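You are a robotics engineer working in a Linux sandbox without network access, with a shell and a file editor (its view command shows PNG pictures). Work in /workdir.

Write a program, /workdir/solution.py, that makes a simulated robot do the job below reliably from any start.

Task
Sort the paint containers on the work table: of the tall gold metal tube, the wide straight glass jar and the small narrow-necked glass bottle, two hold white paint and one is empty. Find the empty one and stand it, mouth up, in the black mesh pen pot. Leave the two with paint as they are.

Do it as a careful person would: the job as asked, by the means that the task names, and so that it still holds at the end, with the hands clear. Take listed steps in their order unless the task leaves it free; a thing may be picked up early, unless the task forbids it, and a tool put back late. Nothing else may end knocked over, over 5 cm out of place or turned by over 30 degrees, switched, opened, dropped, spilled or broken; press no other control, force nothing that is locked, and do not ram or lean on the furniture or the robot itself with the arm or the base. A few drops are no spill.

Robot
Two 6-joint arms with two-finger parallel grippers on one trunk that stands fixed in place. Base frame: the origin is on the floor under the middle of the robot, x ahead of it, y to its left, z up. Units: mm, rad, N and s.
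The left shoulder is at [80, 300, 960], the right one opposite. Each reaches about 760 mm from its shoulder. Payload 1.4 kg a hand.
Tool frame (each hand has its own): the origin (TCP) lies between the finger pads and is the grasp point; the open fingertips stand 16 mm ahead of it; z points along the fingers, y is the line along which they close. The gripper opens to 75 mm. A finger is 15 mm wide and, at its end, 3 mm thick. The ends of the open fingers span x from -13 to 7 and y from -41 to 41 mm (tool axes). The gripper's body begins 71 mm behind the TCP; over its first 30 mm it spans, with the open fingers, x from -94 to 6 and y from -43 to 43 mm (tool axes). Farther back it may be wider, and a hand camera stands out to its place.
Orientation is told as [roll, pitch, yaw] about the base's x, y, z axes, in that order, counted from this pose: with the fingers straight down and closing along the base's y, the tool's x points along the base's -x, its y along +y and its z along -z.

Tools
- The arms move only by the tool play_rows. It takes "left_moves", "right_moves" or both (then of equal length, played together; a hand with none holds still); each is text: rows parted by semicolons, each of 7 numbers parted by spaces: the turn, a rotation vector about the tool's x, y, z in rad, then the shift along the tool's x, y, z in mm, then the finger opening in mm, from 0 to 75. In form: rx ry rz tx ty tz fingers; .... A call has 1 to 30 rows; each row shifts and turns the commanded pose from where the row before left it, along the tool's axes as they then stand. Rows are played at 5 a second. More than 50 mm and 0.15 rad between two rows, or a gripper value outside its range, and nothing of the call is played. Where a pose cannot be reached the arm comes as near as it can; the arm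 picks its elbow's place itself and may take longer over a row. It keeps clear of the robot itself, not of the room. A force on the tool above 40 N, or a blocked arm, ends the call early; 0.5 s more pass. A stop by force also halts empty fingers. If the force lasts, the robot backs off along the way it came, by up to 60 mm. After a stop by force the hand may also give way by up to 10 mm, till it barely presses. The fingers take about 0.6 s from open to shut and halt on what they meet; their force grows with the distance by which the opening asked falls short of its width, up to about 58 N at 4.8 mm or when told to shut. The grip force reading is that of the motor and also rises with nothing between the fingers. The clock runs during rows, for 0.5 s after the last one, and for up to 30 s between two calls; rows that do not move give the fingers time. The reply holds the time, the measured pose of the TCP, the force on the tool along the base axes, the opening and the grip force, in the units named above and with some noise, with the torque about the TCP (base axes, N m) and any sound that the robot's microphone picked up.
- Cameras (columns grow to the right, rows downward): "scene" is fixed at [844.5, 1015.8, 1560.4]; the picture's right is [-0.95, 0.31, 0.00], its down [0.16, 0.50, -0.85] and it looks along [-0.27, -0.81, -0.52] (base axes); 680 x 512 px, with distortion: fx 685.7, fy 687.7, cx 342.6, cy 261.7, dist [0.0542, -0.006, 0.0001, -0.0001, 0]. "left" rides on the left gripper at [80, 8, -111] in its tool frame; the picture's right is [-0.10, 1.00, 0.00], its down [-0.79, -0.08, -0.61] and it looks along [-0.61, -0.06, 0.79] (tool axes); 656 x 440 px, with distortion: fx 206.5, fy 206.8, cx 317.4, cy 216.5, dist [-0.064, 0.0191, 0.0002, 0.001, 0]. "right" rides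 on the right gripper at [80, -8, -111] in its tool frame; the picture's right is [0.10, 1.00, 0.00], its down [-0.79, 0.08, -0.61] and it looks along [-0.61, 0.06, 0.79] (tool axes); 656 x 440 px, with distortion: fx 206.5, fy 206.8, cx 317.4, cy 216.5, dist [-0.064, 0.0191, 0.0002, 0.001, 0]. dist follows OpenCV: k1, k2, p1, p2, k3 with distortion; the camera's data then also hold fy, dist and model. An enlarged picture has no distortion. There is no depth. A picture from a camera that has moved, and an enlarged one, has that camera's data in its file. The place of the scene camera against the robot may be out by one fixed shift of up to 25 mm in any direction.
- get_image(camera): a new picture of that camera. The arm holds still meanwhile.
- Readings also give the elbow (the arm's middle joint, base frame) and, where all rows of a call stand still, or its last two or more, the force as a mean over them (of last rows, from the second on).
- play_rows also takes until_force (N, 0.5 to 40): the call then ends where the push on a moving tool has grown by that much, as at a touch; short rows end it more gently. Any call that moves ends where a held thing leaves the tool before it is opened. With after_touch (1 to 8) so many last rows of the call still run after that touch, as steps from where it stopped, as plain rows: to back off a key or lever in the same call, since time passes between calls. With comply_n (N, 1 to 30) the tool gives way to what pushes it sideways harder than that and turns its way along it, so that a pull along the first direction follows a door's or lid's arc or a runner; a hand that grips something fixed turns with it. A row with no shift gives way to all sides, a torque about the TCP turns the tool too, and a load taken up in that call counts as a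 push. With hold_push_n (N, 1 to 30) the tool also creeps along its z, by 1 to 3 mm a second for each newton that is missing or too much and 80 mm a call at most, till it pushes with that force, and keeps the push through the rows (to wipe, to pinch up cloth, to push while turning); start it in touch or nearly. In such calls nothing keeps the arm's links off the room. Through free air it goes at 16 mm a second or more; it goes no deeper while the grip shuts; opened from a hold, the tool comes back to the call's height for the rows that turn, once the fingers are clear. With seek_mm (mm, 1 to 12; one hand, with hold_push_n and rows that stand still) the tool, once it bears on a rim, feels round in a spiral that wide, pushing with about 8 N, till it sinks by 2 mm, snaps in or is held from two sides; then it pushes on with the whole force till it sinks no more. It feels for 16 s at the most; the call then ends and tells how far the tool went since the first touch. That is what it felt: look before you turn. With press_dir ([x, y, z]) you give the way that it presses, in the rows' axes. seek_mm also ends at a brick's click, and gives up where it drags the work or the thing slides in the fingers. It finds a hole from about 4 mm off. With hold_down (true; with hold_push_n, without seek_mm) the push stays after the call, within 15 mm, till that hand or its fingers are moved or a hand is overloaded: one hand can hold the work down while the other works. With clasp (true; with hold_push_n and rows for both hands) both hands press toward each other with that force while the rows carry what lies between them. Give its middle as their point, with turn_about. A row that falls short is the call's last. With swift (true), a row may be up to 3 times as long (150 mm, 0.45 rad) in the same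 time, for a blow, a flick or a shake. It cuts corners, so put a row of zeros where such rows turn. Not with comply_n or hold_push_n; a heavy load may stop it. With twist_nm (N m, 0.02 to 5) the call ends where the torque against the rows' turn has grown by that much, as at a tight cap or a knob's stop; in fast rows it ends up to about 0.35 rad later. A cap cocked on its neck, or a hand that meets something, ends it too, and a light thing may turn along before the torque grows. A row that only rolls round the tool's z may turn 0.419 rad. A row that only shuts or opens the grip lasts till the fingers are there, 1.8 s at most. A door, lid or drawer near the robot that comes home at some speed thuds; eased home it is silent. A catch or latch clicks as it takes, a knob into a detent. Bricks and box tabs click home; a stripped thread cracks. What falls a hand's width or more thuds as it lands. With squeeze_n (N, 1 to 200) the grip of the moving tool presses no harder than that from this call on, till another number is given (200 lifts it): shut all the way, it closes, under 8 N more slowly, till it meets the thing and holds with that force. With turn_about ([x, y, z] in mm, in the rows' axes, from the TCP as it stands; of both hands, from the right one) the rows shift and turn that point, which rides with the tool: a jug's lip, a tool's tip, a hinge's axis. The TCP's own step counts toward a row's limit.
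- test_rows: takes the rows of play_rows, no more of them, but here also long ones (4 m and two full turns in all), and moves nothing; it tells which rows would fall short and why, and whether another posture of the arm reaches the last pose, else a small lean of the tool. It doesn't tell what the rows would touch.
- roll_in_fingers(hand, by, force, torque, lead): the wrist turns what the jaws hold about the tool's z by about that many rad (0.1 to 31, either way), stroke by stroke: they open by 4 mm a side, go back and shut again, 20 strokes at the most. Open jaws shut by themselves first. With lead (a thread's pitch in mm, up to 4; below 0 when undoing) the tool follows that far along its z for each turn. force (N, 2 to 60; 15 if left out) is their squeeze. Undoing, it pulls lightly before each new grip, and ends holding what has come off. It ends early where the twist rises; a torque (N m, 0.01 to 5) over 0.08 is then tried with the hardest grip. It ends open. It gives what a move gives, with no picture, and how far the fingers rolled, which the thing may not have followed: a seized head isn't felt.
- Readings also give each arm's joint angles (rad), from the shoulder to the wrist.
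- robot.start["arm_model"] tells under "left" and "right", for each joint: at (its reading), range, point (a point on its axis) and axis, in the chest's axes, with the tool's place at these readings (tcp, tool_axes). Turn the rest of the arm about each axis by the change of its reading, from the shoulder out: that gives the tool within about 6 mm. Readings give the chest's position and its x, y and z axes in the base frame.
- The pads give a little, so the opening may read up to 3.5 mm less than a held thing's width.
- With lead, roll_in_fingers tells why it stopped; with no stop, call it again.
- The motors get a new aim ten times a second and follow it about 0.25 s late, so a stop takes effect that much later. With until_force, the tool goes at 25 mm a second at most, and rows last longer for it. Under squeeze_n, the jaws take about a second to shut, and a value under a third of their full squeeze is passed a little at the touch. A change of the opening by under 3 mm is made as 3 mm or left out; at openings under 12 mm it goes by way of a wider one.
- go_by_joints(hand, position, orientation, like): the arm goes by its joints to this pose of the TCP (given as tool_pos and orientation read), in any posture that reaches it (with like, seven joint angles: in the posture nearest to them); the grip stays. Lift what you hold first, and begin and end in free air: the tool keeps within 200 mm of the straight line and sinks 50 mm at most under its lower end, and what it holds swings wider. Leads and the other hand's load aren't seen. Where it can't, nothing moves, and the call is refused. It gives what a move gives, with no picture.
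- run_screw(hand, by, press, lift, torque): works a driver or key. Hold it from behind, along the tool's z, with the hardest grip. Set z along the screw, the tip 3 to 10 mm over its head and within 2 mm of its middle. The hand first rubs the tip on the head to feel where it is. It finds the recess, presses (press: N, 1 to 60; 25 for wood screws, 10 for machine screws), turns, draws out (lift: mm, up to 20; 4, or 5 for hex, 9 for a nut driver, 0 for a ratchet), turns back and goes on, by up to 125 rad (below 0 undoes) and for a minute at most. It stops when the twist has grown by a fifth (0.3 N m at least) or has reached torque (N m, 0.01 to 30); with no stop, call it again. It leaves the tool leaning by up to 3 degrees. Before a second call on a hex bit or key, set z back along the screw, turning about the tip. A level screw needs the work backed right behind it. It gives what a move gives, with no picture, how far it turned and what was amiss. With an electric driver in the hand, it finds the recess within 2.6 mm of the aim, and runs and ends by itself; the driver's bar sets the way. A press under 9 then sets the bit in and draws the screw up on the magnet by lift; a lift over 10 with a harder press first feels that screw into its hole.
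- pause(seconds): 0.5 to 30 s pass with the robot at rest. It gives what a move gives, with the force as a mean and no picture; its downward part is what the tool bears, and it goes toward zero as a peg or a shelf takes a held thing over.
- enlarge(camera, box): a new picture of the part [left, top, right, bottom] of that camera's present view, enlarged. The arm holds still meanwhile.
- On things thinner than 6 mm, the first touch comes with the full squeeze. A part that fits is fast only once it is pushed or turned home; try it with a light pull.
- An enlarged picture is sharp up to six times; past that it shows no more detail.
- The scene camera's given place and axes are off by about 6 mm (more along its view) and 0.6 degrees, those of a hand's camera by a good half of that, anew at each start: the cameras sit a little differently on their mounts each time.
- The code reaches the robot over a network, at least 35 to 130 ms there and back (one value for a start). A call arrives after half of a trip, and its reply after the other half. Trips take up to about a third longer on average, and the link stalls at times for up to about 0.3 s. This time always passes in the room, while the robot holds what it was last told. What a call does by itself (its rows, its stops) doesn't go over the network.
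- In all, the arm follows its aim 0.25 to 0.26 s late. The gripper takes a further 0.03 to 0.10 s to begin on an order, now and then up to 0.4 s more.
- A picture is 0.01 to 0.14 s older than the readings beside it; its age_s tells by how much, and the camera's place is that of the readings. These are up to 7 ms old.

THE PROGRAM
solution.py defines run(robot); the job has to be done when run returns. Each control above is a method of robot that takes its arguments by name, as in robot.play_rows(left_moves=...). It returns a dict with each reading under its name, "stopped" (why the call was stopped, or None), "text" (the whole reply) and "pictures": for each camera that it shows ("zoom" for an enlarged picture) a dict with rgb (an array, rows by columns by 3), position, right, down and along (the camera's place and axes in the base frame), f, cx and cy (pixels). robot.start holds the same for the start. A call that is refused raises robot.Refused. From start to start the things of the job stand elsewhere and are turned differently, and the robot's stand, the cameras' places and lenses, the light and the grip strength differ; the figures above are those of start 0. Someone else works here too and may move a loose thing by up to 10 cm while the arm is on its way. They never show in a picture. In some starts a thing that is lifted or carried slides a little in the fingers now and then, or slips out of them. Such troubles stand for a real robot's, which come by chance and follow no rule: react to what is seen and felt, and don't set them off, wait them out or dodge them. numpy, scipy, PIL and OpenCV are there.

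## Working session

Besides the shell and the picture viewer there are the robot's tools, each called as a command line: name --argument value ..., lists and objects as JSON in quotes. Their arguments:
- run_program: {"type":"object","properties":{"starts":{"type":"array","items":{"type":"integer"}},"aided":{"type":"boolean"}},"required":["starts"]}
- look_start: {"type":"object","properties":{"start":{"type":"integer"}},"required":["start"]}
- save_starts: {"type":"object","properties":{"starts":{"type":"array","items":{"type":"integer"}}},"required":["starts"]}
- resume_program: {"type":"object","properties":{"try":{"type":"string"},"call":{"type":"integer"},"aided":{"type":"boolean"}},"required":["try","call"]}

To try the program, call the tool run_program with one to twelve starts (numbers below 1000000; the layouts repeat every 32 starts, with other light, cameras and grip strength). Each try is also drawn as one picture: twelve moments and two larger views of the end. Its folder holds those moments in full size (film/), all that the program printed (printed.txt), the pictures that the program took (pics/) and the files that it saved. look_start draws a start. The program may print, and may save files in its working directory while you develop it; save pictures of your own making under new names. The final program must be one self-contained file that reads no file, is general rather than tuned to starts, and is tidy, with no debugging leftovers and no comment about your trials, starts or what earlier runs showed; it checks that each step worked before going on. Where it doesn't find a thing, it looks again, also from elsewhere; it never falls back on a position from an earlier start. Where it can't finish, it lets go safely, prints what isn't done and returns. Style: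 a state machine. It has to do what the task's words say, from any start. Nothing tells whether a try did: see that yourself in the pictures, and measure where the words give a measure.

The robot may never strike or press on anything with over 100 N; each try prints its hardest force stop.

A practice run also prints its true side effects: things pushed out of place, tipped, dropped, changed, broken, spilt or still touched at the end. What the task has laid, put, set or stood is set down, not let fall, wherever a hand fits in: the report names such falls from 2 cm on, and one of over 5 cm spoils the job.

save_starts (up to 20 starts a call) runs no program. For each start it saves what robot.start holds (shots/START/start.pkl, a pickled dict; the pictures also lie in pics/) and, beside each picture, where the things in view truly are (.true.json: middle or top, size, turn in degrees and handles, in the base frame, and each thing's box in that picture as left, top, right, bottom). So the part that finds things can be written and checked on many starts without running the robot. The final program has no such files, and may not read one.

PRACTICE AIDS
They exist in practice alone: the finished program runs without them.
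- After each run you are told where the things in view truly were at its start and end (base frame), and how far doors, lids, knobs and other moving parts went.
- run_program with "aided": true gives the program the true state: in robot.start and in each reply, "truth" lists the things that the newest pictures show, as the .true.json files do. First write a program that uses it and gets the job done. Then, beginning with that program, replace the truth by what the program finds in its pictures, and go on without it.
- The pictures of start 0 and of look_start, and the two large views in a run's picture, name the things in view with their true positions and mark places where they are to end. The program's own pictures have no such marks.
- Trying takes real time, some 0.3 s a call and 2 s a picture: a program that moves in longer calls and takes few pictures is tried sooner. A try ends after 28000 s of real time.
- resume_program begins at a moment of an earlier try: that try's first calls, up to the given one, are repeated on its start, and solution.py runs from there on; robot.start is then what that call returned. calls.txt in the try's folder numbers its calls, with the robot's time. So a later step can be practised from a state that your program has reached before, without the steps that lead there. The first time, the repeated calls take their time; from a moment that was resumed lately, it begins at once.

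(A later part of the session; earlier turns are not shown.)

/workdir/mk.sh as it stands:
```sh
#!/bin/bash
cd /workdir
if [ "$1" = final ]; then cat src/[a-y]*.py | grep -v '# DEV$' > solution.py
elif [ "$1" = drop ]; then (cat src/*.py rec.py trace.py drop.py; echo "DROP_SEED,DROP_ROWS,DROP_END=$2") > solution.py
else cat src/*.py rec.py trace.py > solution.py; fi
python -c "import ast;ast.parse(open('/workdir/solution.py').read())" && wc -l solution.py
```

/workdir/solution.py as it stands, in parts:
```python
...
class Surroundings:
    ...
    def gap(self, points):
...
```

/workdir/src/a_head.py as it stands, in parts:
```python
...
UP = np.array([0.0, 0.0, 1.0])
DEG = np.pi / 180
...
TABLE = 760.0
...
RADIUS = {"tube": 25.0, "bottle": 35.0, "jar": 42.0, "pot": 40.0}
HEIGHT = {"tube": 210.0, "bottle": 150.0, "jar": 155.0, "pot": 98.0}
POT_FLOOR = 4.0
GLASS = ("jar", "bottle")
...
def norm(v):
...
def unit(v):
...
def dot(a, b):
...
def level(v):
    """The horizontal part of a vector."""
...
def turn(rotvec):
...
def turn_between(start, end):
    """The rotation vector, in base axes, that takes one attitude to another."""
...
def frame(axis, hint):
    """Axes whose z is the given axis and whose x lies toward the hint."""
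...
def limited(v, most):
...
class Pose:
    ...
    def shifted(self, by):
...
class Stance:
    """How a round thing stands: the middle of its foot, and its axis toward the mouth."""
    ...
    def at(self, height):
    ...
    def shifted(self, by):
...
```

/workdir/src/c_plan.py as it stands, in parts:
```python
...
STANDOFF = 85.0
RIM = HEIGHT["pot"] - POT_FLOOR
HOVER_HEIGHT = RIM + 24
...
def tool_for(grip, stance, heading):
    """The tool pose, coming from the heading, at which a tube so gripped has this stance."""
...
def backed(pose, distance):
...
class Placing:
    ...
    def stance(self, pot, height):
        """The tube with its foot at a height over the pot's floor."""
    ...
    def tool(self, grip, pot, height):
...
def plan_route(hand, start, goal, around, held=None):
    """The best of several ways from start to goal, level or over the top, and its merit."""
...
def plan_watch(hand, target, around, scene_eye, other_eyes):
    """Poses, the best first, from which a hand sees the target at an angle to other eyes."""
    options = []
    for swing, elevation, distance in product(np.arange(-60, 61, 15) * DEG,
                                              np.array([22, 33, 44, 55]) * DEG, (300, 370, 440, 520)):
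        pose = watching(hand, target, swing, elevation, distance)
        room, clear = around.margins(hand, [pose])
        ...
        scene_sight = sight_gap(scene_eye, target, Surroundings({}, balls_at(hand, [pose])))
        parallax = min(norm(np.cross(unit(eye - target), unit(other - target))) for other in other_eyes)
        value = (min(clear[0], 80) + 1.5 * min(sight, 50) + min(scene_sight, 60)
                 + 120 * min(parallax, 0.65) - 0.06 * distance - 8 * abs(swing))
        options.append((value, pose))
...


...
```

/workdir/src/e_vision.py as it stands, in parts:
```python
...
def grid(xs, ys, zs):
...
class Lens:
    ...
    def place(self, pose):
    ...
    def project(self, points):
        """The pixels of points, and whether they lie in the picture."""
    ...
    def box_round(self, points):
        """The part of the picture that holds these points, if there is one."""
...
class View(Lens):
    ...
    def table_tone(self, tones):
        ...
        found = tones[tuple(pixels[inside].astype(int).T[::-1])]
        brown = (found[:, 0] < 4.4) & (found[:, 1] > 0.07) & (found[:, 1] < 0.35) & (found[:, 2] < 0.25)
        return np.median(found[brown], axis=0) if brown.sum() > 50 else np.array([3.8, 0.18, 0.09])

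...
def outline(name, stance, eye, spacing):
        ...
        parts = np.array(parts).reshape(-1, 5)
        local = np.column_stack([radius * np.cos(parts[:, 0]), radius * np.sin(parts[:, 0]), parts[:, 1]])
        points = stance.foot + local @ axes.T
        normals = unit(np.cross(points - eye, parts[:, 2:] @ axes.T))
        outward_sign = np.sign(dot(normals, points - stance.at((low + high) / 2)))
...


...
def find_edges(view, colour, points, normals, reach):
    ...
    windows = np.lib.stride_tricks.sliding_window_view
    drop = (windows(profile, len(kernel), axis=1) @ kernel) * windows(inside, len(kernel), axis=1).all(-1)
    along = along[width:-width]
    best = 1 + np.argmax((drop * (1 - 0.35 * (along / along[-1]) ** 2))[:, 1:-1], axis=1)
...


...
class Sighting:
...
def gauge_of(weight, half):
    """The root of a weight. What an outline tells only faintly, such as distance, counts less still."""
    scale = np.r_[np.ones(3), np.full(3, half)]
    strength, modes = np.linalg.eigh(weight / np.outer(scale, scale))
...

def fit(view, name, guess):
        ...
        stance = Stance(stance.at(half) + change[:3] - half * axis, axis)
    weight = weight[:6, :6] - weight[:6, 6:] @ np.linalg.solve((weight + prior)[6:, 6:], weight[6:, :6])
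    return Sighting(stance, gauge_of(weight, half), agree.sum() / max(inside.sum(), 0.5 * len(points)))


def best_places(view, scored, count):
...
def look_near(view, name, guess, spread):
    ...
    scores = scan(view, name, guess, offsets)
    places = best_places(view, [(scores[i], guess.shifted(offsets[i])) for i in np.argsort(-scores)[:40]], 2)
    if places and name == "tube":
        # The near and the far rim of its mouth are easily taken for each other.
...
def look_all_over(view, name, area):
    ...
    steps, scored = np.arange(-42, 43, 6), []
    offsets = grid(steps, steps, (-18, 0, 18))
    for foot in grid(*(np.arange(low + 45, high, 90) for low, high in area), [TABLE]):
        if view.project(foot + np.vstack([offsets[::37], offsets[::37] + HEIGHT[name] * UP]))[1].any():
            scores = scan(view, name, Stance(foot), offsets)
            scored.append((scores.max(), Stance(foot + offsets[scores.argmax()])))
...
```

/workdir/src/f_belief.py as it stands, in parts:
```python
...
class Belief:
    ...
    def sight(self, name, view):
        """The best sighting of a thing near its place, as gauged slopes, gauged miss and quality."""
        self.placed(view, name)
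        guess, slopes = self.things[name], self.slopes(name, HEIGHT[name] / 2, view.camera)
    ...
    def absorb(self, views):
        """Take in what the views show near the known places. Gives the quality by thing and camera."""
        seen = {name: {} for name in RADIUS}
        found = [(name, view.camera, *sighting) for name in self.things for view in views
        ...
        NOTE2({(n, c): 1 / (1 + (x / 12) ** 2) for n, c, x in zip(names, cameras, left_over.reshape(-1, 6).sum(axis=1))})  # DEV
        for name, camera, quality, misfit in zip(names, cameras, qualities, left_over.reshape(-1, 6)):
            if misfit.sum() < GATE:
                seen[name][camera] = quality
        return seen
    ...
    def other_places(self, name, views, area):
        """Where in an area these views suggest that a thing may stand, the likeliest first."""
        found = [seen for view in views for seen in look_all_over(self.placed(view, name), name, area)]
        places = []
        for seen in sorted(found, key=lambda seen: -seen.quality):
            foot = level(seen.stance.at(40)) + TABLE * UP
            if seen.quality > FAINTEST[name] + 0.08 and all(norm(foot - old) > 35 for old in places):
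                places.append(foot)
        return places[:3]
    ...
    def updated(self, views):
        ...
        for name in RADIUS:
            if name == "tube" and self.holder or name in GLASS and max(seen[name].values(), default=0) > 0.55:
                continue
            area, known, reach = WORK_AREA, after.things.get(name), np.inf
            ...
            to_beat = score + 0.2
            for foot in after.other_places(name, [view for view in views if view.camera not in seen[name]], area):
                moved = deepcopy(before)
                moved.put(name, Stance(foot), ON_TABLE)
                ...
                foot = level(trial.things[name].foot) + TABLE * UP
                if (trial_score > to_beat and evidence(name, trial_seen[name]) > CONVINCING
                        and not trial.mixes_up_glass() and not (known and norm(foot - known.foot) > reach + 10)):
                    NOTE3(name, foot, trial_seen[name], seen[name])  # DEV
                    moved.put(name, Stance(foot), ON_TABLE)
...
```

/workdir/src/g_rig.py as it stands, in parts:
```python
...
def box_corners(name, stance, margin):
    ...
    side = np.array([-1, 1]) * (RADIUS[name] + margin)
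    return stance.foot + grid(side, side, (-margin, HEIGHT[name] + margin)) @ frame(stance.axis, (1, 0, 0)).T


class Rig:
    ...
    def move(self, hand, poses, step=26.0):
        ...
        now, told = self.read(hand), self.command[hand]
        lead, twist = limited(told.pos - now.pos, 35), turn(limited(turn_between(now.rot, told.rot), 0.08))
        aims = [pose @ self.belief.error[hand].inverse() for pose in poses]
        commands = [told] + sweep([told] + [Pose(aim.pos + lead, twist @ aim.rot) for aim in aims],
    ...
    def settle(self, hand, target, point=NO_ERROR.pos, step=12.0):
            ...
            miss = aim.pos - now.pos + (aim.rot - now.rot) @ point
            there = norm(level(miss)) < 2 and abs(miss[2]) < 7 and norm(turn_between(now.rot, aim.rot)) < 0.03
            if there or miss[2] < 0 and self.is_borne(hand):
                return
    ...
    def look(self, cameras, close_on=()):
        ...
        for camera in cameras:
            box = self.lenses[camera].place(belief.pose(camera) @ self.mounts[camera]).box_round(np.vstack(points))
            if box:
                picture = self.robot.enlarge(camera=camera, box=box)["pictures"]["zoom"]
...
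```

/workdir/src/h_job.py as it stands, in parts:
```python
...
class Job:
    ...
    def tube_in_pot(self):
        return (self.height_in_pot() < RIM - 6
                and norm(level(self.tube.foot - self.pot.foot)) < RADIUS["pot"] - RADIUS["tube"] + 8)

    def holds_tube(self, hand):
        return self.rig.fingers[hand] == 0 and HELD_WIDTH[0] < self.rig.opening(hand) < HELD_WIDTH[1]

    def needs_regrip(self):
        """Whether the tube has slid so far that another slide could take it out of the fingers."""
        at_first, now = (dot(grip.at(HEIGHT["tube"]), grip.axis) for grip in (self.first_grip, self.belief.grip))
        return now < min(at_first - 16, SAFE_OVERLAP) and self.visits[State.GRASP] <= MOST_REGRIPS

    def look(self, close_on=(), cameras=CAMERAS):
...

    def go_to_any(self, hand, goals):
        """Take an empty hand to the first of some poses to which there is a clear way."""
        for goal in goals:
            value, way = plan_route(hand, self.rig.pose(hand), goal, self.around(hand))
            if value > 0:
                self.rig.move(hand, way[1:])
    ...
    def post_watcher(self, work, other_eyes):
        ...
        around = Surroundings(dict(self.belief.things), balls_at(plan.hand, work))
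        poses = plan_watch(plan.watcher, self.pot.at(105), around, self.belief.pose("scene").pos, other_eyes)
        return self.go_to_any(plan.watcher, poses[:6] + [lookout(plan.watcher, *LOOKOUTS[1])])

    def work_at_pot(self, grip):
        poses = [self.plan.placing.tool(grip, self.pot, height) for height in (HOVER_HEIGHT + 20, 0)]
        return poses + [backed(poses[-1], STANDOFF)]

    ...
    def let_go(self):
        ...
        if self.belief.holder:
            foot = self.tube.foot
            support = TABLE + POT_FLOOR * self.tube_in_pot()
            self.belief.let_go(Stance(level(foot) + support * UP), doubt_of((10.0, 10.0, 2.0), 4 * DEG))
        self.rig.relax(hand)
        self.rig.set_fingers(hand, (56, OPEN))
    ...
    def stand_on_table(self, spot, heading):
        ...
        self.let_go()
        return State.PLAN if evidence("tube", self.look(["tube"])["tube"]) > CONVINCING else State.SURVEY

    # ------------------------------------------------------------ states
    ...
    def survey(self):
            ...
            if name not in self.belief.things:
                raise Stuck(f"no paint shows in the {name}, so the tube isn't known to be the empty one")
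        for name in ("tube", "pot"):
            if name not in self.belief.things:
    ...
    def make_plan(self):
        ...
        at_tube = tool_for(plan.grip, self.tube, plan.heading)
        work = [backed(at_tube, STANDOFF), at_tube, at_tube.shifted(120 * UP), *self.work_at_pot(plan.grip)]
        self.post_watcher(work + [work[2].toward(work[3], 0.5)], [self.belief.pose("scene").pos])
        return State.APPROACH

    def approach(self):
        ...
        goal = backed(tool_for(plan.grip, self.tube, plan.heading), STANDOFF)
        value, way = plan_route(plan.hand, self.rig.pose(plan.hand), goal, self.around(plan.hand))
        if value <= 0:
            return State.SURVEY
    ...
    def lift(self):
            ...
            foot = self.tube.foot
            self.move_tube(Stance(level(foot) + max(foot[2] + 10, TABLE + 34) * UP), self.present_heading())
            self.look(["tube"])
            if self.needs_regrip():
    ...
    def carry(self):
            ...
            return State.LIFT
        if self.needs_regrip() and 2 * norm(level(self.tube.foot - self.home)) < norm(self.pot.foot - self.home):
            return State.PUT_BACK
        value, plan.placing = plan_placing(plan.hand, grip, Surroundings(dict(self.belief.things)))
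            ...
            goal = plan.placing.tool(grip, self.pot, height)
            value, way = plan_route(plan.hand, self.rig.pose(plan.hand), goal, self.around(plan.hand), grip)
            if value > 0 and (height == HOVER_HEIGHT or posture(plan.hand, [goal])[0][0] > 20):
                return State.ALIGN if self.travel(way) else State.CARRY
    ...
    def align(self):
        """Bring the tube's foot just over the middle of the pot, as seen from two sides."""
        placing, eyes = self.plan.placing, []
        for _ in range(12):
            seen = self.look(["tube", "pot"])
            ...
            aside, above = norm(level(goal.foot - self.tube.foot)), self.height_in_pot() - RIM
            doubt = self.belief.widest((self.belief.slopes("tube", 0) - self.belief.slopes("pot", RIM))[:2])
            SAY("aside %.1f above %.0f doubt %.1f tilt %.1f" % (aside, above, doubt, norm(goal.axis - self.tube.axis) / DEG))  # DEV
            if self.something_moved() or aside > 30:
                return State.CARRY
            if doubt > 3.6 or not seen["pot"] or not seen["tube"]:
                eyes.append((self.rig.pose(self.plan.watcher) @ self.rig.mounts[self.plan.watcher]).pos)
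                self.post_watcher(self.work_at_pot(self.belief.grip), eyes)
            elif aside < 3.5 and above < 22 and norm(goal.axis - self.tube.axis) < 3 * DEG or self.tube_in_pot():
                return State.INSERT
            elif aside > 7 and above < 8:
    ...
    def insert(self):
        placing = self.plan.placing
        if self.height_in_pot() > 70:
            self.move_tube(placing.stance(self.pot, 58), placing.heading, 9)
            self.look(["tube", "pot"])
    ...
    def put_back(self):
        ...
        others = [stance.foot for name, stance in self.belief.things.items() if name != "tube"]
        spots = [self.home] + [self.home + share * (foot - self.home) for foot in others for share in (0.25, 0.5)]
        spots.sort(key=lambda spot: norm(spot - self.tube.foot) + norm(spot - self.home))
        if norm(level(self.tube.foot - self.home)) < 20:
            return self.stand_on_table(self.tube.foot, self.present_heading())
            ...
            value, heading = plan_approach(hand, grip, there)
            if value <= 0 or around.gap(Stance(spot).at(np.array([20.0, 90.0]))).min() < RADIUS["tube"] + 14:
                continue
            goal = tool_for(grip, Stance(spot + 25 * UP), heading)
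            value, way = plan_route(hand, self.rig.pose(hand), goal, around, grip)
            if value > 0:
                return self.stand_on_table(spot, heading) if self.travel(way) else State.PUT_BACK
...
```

```bash
cd /workdir && cat > wrap.py <<'EOF'
import re
E = {
"c_plan.py": [
("""    for swing, elevation, distance in product(np.arange(-60, 61, 15) * DEG,
                                              np.array([22, 33, 44, 55]) * DEG, (300, 370, 440, 520)):
""",
"""    swings, elevations = np.arange(-60, 61, 15) * DEG, np.array([22, 33, 44, 55]) * DEG
    for swing, elevation, distance in product(swings, elevations, (300, 370, 440, 520)):
"""),
("""        parallax = min(norm(np.cross(unit(eye - target), unit(other - target))) for other in other_eyes)
""",
"""        parallax = min(norm(np.cross(unit(eye - target), unit(other - target)))
                       for other in other_eyes)
"""),
],
"e_vision.py": [
("""        brown = (found[:, 0] < 4.4) & (found[:, 1] > 0.07) & (found[:, 1] < 0.35) & (found[:, 2] < 0.25)
""",
"""        light, red, yellow = found.T
        brown = (light < 4.4) & (red > 0.07) & (red < 0.35) & (yellow < 0.25)
"""),
("""        local = np.column_stack([radius * np.cos(parts[:, 0]), radius * np.sin(parts[:, 0]), parts[:, 1]])
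""",
"""        local = np.column_stack([radius * np.cos(parts[:, 0]), radius * np.sin(parts[:, 0]),
                                 parts[:, 1]])
"""),
("""    drop = (windows(profile, len(kernel), axis=1) @ kernel) * windows(inside, len(kernel), axis=1).all(-1)
""",
"""    drop = ((windows(profile, len(kernel), axis=1) @ kernel)
            * windows(inside, len(kernel), axis=1).all(-1))
"""),
('''    """The root of a weight. What an outline tells only faintly, such as distance, counts less still."""
''',
'''    """The root of a weight. What an outline tells only faintly, like distance, is played down."""
'''),
("""    weight = weight[:6, :6] - weight[:6, 6:] @ np.linalg.solve((weight + prior)[6:, 6:], weight[6:, :6])
    return Sighting(stance, gauge_of(weight, half), agree.sum() / max(inside.sum(), 0.5 * len(points)))
""",
"""    lost_to_bias = weight[:6, 6:] @ np.linalg.solve((weight + prior)[6:, 6:], weight[6:, :6])
    quality = agree.sum() / max(inside.sum(), 0.5 * len(points))
    return Sighting(stance, gauge_of(weight[:6, :6] - lost_to_bias, half), quality)
"""),
("""    places = best_places(view, [(scores[i], guess.shifted(offsets[i])) for i in np.argsort(-scores)[:40]], 2)
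""",
"""    scored = [(scores[i], guess.shifted(offsets[i])) for i in np.argsort(-scores)[:40]]
    places = best_places(view, scored, 2)
"""),
("""    offsets = grid(steps, steps, (-18, 0, 18))
    for foot in""",
"""    offsets = grid(steps, steps, (-18, 0, 18))
    probes = np.vstack([offsets[::37], offsets[::37] + HEIGHT[name] * UP])
    for foot in"""),
("""        if view.project(foot + np.vstack([offsets[::37], offsets[::37] + HEIGHT[name] * UP]))[1].any():
""",
"""        if view.project(foot + probes)[1].any():
"""),
],
"f_belief.py": [
('''        """The best sighting of a thing near its place, as gauged slopes, gauged miss and quality."""
''',
'''        """The best sighting of a thing near its place: gauged slopes, gauged miss and quality."""
'''),
('''        """Take in what the views show near the known places. Gives the quality by thing and camera."""
''',
'''        """Take in what the views show near the known places. Gives quality by thing and camera."""
'''),
("""        for name, camera, quality, misfit in zip(names, cameras, qualities, left_over.reshape(-1, 6)):
            if misfit.sum() < GATE:
""",
"""        misfits = left_over.reshape(-1, 6).sum(axis=1)
        for name, camera, quality, misfit in zip(names, cameras, qualities, misfits):
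            if misfit < GATE:
"""),
("""        found = [seen for view in views for seen in look_all_over(self.placed(view, name), name, area)]
""",
"""        found = [seen for view in views
                 for seen in look_all_over(self.placed(view, name), name, area)]
"""),
("""            if seen.quality > FAINTEST[name] + 0.08 and all(norm(foot - old) > 35 for old in places):
""",
"""            is_new = all(norm(foot - old) > 35 for old in places)
            if is_new and seen.quality > FAINTEST[name] + 0.08:
"""),
("""            if name == "tube" and self.holder or name in GLASS and max(seen[name].values(), default=0) > 0.55:
""",
"""            plain_to_see = name in GLASS and max(seen[name].values(), default=0) > 0.55
            if plain_to_see or name == "tube" and self.holder:
"""),
("""            for foot in after.other_places(name, [view for view in views if view.camera not in seen[name]], area):
""",
"""            missing = [view for view in views if view.camera not in seen[name]]
            for foot in after.other_places(name, missing, area):
"""),
("""                if (trial_score > to_beat and evidence(name, trial_seen[name]) > CONVINCING
                        and not trial.mixes_up_glass() and not (known and norm(foot - known.foot) > reach + 10)):
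""",
"""                too_far = known and norm(foot - known.foot) > reach + 10
                if (trial_score > to_beat and evidence(name, trial_seen[name]) > CONVINCING
                        and not trial.mixes_up_glass() and not too_far):
"""),
],
"g_rig.py": [
("""    return stance.foot + grid(side, side, (-margin, HEIGHT[name] + margin)) @ frame(stance.axis, (1, 0, 0)).T
""",
"""    corners = grid(side, side, (-margin, HEIGHT[name] + margin))
    return stance.foot + corners @ frame(stance.axis, (1, 0, 0)).T
"""),
("""        lead, twist = limited(told.pos - now.pos, 35), turn(limited(turn_between(now.rot, told.rot), 0.08))
""",
"""        lead = limited(told.pos - now.pos, 35)
        twist = turn(limited(turn_between(now.rot, told.rot), 0.08))
"""),
("""            there = norm(level(miss)) < 2 and abs(miss[2]) < 7 and norm(turn_between(now.rot, aim.rot)) < 0.03
""",
"""            there = (norm(level(miss)) < 2 and abs(miss[2]) < 7
                     and norm(turn_between(now.rot, aim.rot)) < 0.03)
"""),
("""            box = self.lenses[camera].place(belief.pose(camera) @ self.mounts[camera]).box_round(np.vstack(points))
""",
"""            lens = self.lenses[camera].place(belief.pose(camera) @ self.mounts[camera])
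            box = lens.box_round(np.vstack(points))
"""),
],
"h_job.py": [
("""        return (self.height_in_pot() < RIM - 6
                and norm(level(self.tube.foot - self.pot.foot)) < RADIUS["pot"] - RADIUS["tube"] + 8)
""",
"""        aside = norm(level(self.tube.foot - self.pot.foot))
        return self.height_in_pot() < RIM - 6 and aside < RADIUS["pot"] - RADIUS["tube"] + 8
"""),
("""        return self.rig.fingers[hand] == 0 and HELD_WIDTH[0] < self.rig.opening(hand) < HELD_WIDTH[1]
""",
"""        least, most = HELD_WIDTH
        return self.rig.fingers[hand] == 0 and least < self.rig.opening(hand) < most
"""),
("""        at_first, now = (dot(grip.at(HEIGHT["tube"]), grip.axis) for grip in (self.first_grip, self.belief.grip))
""",
"""        at_first, now = (dot(grip.at(HEIGHT["tube"]), grip.axis)
                         for grip in (self.first_grip, self.belief.grip))
"""),
("""        poses = plan_watch(plan.watcher, self.pot.at(105), around, self.belief.pose("scene").pos, other_eyes)
""",
"""        scene_eye = self.belief.pose("scene").pos
        poses = plan_watch(plan.watcher, self.pot.at(105), around, scene_eye, other_eyes)
"""),
("""        poses = [self.plan.placing.tool(grip, self.pot, height) for height in (HOVER_HEIGHT + 20, 0)]
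""",
"""        placing = self.plan.placing
        poses = [placing.tool(grip, self.pot, height) for height in (HOVER_HEIGHT + 20, 0)]
"""),
("""            foot = self.tube.foot
            support = TABLE + POT_FLOOR * self.tube_in_pot()
            self.belief.let_go(Stance(level(foot) + support * UP), doubt_of((10.0, 10.0, 2.0), 4 * DEG))
""",
"""            self.belief.let_go(self.resting_place(), doubt_of((10.0, 10.0, 2.0), 4 * DEG))
"""),
("""    def holds_tube(self, hand):
""",
"""    def resting_place(self):
        \"\"\"Where the tube would stand if it came straight down.\"\"\"
        return Stance(level(self.tube.foot) + (TABLE + POT_FLOOR * self.tube_in_pot()) * UP)

    def holds_tube(self, hand):
"""),
("""                support = TABLE + POT_FLOOR * self.tube_in_pot()
                self.lower_onto(Stance(level(self.tube.foot) + support * UP), self.present_heading())
""",
"""                self.lower_onto(self.resting_place(), self.present_heading())
"""),
("""        return State.PLAN if evidence("tube", self.look(["tube"])["tube"]) > CONVINCING else State.SURVEY
""",
"""        seen = self.look(["tube"])
        return State.PLAN if evidence("tube", seen["tube"]) > CONVINCING else State.SURVEY
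"""),
("""                raise Stuck(f"no paint shows in the {name}, so the tube isn't known to be the empty one")
""",
"""                raise Stuck(f"no paint shows in the {name}, so the tube isn't known to be empty")
"""),
("""        work = [backed(at_tube, STANDOFF), at_tube, at_tube.shifted(120 * UP), *self.work_at_pot(plan.grip)]
""",
"""        work = [backed(at_tube, STANDOFF), at_tube, at_tube.shifted(120 * UP),
                *self.work_at_pot(plan.grip)]
"""),
("""            self.move_tube(Stance(level(foot) + max(foot[2] + 10, TABLE + 34) * UP), self.present_heading())
""",
"""            height = max(foot[2] + 10, TABLE + 34)
            self.move_tube(Stance(level(foot) + height * UP), self.present_heading())
"""),
("""        if self.needs_regrip() and 2 * norm(level(self.tube.foot - self.home)) < norm(self.pot.foot - self.home):
""",
"""        near_home = 2 * norm(level(self.tube.foot - self.home)) < norm(self.pot.foot - self.home)
        if near_home and self.needs_regrip():
"""),
("""            value, way = plan_route(plan.hand, self.rig.pose(plan.hand), goal, self.around(plan.hand), grip)
""",
"""            value, way = self.route_to(plan.hand, goal, grip)
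"""),
("""    def go_to_any(self, hand, goals):
""",
"""    def route_to(self, hand, goal, held=None):
        return plan_route(hand, self.rig.pose(hand), goal, self.around(hand), held)

    def go_to_any(self, hand, goals):
"""),
("""            value, way = plan_route(hand, self.rig.pose(hand), goal, self.around(hand))
""",
"""            value, way = self.route_to(hand, goal)
"""),
("""        value, way = plan_route(plan.hand, self.rig.pose(plan.hand), goal, self.around(plan.hand))
""",
"""        value, way = self.route_to(plan.hand, goal)
"""),
("""            goal = tool_for(grip, Stance(spot + 25 * UP), heading)
            value, way = plan_route(hand, self.rig.pose(hand), goal, around, grip)
""",
"""            value, way = self.route_to(hand, tool_for(grip, Stance(spot + 25 * UP), heading), grip)
"""),
("""            doubt = self.belief.widest((self.belief.slopes("tube", 0) - self.belief.slopes("pot", RIM))[:2])
""",
"""            upright = norm(goal.axis - self.tube.axis) < 3 * DEG
            slopes = self.belief.slopes("tube", 0) - self.belief.slopes("pot", RIM)
"""),
("""            if doubt > 3.6 or not seen["pot"] or not seen["tube"]:
                eyes.append((self.rig.pose(self.plan.watcher) @ self.rig.mounts[self.plan.watcher]).pos)
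""",
"""            if self.belief.widest(slopes[:2]) > 3.6 or not seen["pot"] or not seen["tube"]:
                eyes.append((self.rig.pose(watcher) @ self.rig.mounts[watcher]).pos)
"""),
("""        placing, eyes = self.plan.placing, []
""",
"""        placing, watcher, eyes = self.plan.placing, self.plan.watcher, []
"""),
("""            elif aside < 3.5 and above < 22 and norm(goal.axis - self.tube.axis) < 3 * DEG or self.tube_in_pot():
""",
"""            elif aside < 3.5 and above < 22 and upright or self.tube_in_pot():
"""),
("""        spots = [self.home] + [self.home + share * (foot - self.home) for foot in others for share in (0.25, 0.5)]
""",
"""        spots = [self.home] + [self.home + share * (foot - self.home)
                               for foot, share in product(others, (0.25, 0.5))]
"""),
("""            if value <= 0 or around.gap(Stance(spot).at(np.array([20.0, 90.0]))).min() < RADIUS["tube"] + 14:
""",
"""            free = around.gap(Stance(spot).at(np.array([20.0, 90.0]))).min() - RADIUS["tube"]
            if value <= 0 or free < 14:
"""),
],
}
for name, edits in E.items():
    s = open("src/" + name).read()
    for a, b in edits:
        assert s.count(a) == 1, (name, s.count(a), a)
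        s = s.replace(a, b)
    open("src/" + name, "w").write(s)
# two blank lines before each section header
import glob
for f in sorted(glob.glob("src/[b-y]*.py")):
    s = open(f).read()
    open(f, "w").write("\n\n" + s.lstrip("\n"))
s = open("src/a_head.py").read()
open("src/a_head.py", "w").write(s.rstrip("\n") + "\n")
EOF
python wrap.py && ./mk.sh final && python lint.py; grep -n '.\{101,\}' solution.py; diff bak/final_v2_unwrapped.py solution.py | head -400
```

```text
1415 solution.py
100 longest; blank runs: 0
245a246
> 
405,406c406,407
<     for swing, elevation, distance in product(np.arange(-60, 61, 15) * DEG,
<                                               np.array([22, 33, 44, 55]) * DEG, (300, 370, 440, 520)):
---
>     swings, elevations = np.arange(-60, 61, 15) * DEG, np.array([22, 33, 44, 55]) * DEG
>     for swing, elevation, distance in product(swings, elevations, (300, 370, 440, 520)):
414c415,416
<         parallax = min(norm(np.cross(unit(eye - target), unit(other - target))) for other in other_eyes)
---
>         parallax = min(norm(np.cross(unit(eye - target), unit(other - target)))
>                        for other in other_eyes)
426a429
> 
507c510,511
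<         brown = (found[:, 0] < 4.4) & (found[:, 1] > 0.07) & (found[:, 1] < 0.35) & (found[:, 2] < 0.25)
---
>         light, red, yellow = found.T
>         brown = (light < 4.4) & (red > 0.07) & (red < 0.35) & (yellow < 0.25)
551c555,556
<         local = np.column_stack([radius * np.cos(parts[:, 0]), radius * np.sin(parts[:, 0]), parts[:, 1]])
---
>         local = np.column_stack([radius * np.cos(parts[:, 0]), radius * np.sin(parts[:, 0]),
>                                  parts[:, 1]])
582c587,588
<     drop = (windows(profile, len(kernel), axis=1) @ kernel) * windows(inside, len(kernel), axis=1).all(-1)
---
>     drop = ((windows(profile, len(kernel), axis=1) @ kernel)
>             * windows(inside, len(kernel), axis=1).all(-1))
619c625
<     """The root of a weight. What an outline tells only faintly, such as distance, counts less still."""
---
>     """The root of a weight. What an outline tells only faintly, like distance, is played down."""
648,649c654,656
<     weight = weight[:6, :6] - weight[:6, 6:] @ np.linalg.solve((weight + prior)[6:, 6:], weight[6:, :6])
<     return Sighting(stance, gauge_of(weight, half), agree.sum() / max(inside.sum(), 0.5 * len(points)))
---
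>     lost_to_bias = weight[:6, 6:] @ np.linalg.solve((weight + prior)[6:, 6:], weight[6:, :6])
>     quality = agree.sum() / max(inside.sum(), 0.5 * len(points))
>     return Sighting(stance, gauge_of(weight[:6, :6] - lost_to_bias, half), quality)
669c676,677
<     places = best_places(view, [(scores[i], guess.shifted(offsets[i])) for i in np.argsort(-scores)[:40]], 2)
---
>     scored = [(scores[i], guess.shifted(offsets[i])) for i in np.argsort(-scores)[:40]]
>     places = best_places(view, scored, 2)
679a688
>     probes = np.vstack([offsets[::37], offsets[::37] + HEIGHT[name] * UP])
681c690
<         if view.project(foot + np.vstack([offsets[::37], offsets[::37] + HEIGHT[name] * UP]))[1].any():
---
>         if view.project(foot + probes)[1].any():
685a695
> 
803c813
<         """The best sighting of a thing near its place, as gauged slopes, gauged miss and quality."""
---
>         """The best sighting of a thing near its place: gauged slopes, gauged miss and quality."""
821c831
<         """Take in what the views show near the known places. Gives the quality by thing and camera."""
---
>         """Take in what the views show near the known places. Gives quality by thing and camera."""
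836,837c846,848
<         for name, camera, quality, misfit in zip(names, cameras, qualities, left_over.reshape(-1, 6)):
<             if misfit.sum() < GATE:
---
>         misfits = left_over.reshape(-1, 6).sum(axis=1)
>         for name, camera, quality, misfit in zip(names, cameras, qualities, misfits):
>             if misfit < GATE:
857c868,869
<         found = [seen for view in views for seen in look_all_over(self.placed(view, name), name, area)]
---
>         found = [seen for view in views
>                  for seen in look_all_over(self.placed(view, name), name, area)]
861c873,874
<             if seen.quality > FAINTEST[name] + 0.08 and all(norm(foot - old) > 35 for old in places):
---
>             is_new = all(norm(foot - old) > 35 for old in places)
>             if is_new and seen.quality > FAINTEST[name] + 0.08:
882c895,896
<             if name == "tube" and self.holder or name in GLASS and max(seen[name].values(), default=0) > 0.55:
---
>             plain_to_see = name in GLASS and max(seen[name].values(), default=0) > 0.55
>             if plain_to_see or name == "tube" and self.holder:
889c903,904
<             for foot in after.other_places(name, [view for view in views if view.camera not in seen[name]], area):
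---
>             missing = [view for view in views if view.camera not in seen[name]]
>             for foot in after.other_places(name, missing, area):
893a909
>                 too_far = known and norm(foot - known.foot) > reach + 10
895c911
<                         and not trial.mixes_up_glass() and not (known and norm(foot - known.foot) > reach + 10)):
---
>                         and not trial.mixes_up_glass() and not too_far):
900a917
> 
910c927,928
<     return stance.foot + grid(side, side, (-margin, HEIGHT[name] + margin)) @ frame(stance.axis, (1, 0, 0)).T
---
>     corners = grid(side, side, (-margin, HEIGHT[name] + margin))
>     return stance.foot + corners @ frame(stance.axis, (1, 0, 0)).T
960c978,979
<         lead, twist = limited(told.pos - now.pos, 35), turn(limited(turn_between(now.rot, told.rot), 0.08))
---
>         lead = limited(told.pos - now.pos, 35)
>         twist = turn(limited(turn_between(now.rot, told.rot), 0.08))
973c992,993
<             there = norm(level(miss)) < 2 and abs(miss[2]) < 7 and norm(turn_between(now.rot, aim.rot)) < 0.03
---
>             there = (norm(level(miss)) < 2 and abs(miss[2]) < 7
>                      and norm(turn_between(now.rot, aim.rot)) < 0.03)
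994c1014,1015
<             box = self.lenses[camera].place(belief.pose(camera) @ self.mounts[camera]).box_round(np.vstack(points))
---
>             lens = self.lenses[camera].place(belief.pose(camera) @ self.mounts[camera])
>             box = lens.box_round(np.vstack(points))
1001a1023
> 
1088,1089c1110,1115
<         return (self.height_in_pot() < RIM - 6
<                 and norm(level(self.tube.foot - self.pot.foot)) < RADIUS["pot"] - RADIUS["tube"] + 8)
---
>         aside = norm(level(self.tube.foot - self.pot.foot))
>         return self.height_in_pot() < RIM - 6 and aside < RADIUS["pot"] - RADIUS["tube"] + 8
> 
>     def resting_place(self):
>         """Where the tube would stand if it came straight down."""
>         return Stance(level(self.tube.foot) + (TABLE + POT_FLOOR * self.tube_in_pot()) * UP)
1092c1118,1119
<         return self.rig.fingers[hand] == 0 and HELD_WIDTH[0] < self.rig.opening(hand) < HELD_WIDTH[1]
---
>         least, most = HELD_WIDTH
>         return self.rig.fingers[hand] == 0 and least < self.rig.opening(hand) < most
1096c1123,1124
<         at_first, now = (dot(grip.at(HEIGHT["tube"]), grip.axis) for grip in (self.first_grip, self.belief.grip))
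---
>         at_first, now = (dot(grip.at(HEIGHT["tube"]), grip.axis)
>                          for grip in (self.first_grip, self.belief.grip))
1107a1136,1138
>     def route_to(self, hand, goal, held=None):
>         return plan_route(hand, self.rig.pose(hand), goal, self.around(hand), held)
> 
1111c1142
<             value, way = plan_route(hand, self.rig.pose(hand), goal, self.around(hand))
---
>             value, way = self.route_to(hand, goal)
1140c1171,1172
<         poses = plan_watch(plan.watcher, self.pot.at(105), around, self.belief.pose("scene").pos, other_eyes)
---
>         scene_eye = self.belief.pose("scene").pos
>         poses = plan_watch(plan.watcher, self.pot.at(105), around, scene_eye, other_eyes)
1144c1176,1177
<         poses = [self.plan.placing.tool(grip, self.pot, height) for height in (HOVER_HEIGHT + 20, 0)]
---
>         placing = self.plan.placing
>         poses = [placing.tool(grip, self.pot, height) for height in (HOVER_HEIGHT + 20, 0)]
1163,1165c1196
<             foot = self.tube.foot
<             support = TABLE + POT_FLOOR * self.tube_in_pot()
<             self.belief.let_go(Stance(level(foot) + support * UP), doubt_of((10.0, 10.0, 2.0), 4 * DEG))
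---
>             self.belief.let_go(self.resting_place(), doubt_of((10.0, 10.0, 2.0), 4 * DEG))
1173c1204,1205
<         return State.PLAN if evidence("tube", self.look(["tube"])["tube"]) > CONVINCING else State.SURVEY
---
>         seen = self.look(["tube"])
>         return State.PLAN if evidence("tube", seen["tube"]) > CONVINCING else State.SURVEY
1198c1230
<                 raise Stuck(f"no paint shows in the {name}, so the tube isn't known to be the empty one")
---
>                 raise Stuck(f"no paint shows in the {name}, so the tube isn't known to be empty")
1211c1243,1244
<         work = [backed(at_tube, STANDOFF), at_tube, at_tube.shifted(120 * UP), *self.work_at_pot(plan.grip)]
---
>         work = [backed(at_tube, STANDOFF), at_tube, at_tube.shifted(120 * UP),
>                 *self.work_at_pot(plan.grip)]
1218c1251
<         value, way = plan_route(plan.hand, self.rig.pose(plan.hand), goal, self.around(plan.hand))
---
>         value, way = self.route_to(plan.hand, goal)
1259c1292,1293
<             self.move_tube(Stance(level(foot) + max(foot[2] + 10, TABLE + 34) * UP), self.present_heading())
---
>             height = max(foot[2] + 10, TABLE + 34)
>             self.move_tube(Stance(level(foot) + height * UP), self.present_heading())
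1272c1306,1307
<         if self.needs_regrip() and 2 * norm(level(self.tube.foot - self.home)) < norm(self.pot.foot - self.home):
---
>         near_home = 2 * norm(level(self.tube.foot - self.home)) < norm(self.pot.foot - self.home)
>         if near_home and self.needs_regrip():
1283c1318
<             value, way = plan_route(plan.hand, self.rig.pose(plan.hand), goal, self.around(plan.hand), grip)
---
>             value, way = self.route_to(plan.hand, goal, grip)
1290c1325
<         placing, eyes = self.plan.placing, []
---
>         placing, watcher, eyes = self.plan.placing, self.plan.watcher, []
1295c1330,1331
<             doubt = self.belief.widest((self.belief.slopes("tube", 0) - self.belief.slopes("pot", RIM))[:2])
---
>             upright = norm(goal.axis - self.tube.axis) < 3 * DEG
>             slopes = self.belief.slopes("tube", 0) - self.belief.slopes("pot", RIM)
1298,1299c1334,1335
<             if doubt > 3.6 or not seen["pot"] or not seen["tube"]:
<                 eyes.append((self.rig.pose(self.plan.watcher) @ self.rig.mounts[self.plan.watcher]).pos)
---
>             if self.belief.widest(slopes[:2]) > 3.6 or not seen["pot"] or not seen["tube"]:
>                 eyes.append((self.rig.pose(watcher) @ self.rig.mounts[watcher]).pos)
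1301c1337
<             elif aside < 3.5 and above < 22 and norm(goal.axis - self.tube.axis) < 3 * DEG or self.tube_in_pot():
---
>             elif aside < 3.5 and above < 22 and upright or self.tube_in_pot():
1337c1373,1374
<         spots = [self.home] + [self.home + share * (foot - self.home) for foot in others for share in (0.25, 0.5)]
---
>         spots = [self.home] + [self.home + share * (foot - self.home)
>                                for foot, share in product(others, (0.25, 0.5))]
1345c1382,1383
<             if value <= 0 or around.gap(Stance(spot).at(np.array([20.0, 90.0]))).min() < RADIUS["tube"] + 14:
---
>             free = around.gap(Stance(spot).at(np.array([20.0, 90.0]))).min() - RADIUS["tube"]
>             if value <= 0 or free < 14:
1347,1348c1385
<             goal = tool_for(grip, Stance(spot + 25 * UP), heading)
<             value, way = plan_route(hand, self.rig.pose(hand), goal, around, grip)
---
>             value, way = self.route_to(hand, tool_for(grip, Stance(spot + 25 * UP), heading), grip)
1371,1372c1408
<                 support = TABLE + POT_FLOOR * self.tube_in_pot()
<                 self.lower_onto(Stance(level(self.tube.foot) + support * UP), self.present_heading())
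---
>                 self.lower_onto(self.resting_place(), self.present_heading())
```

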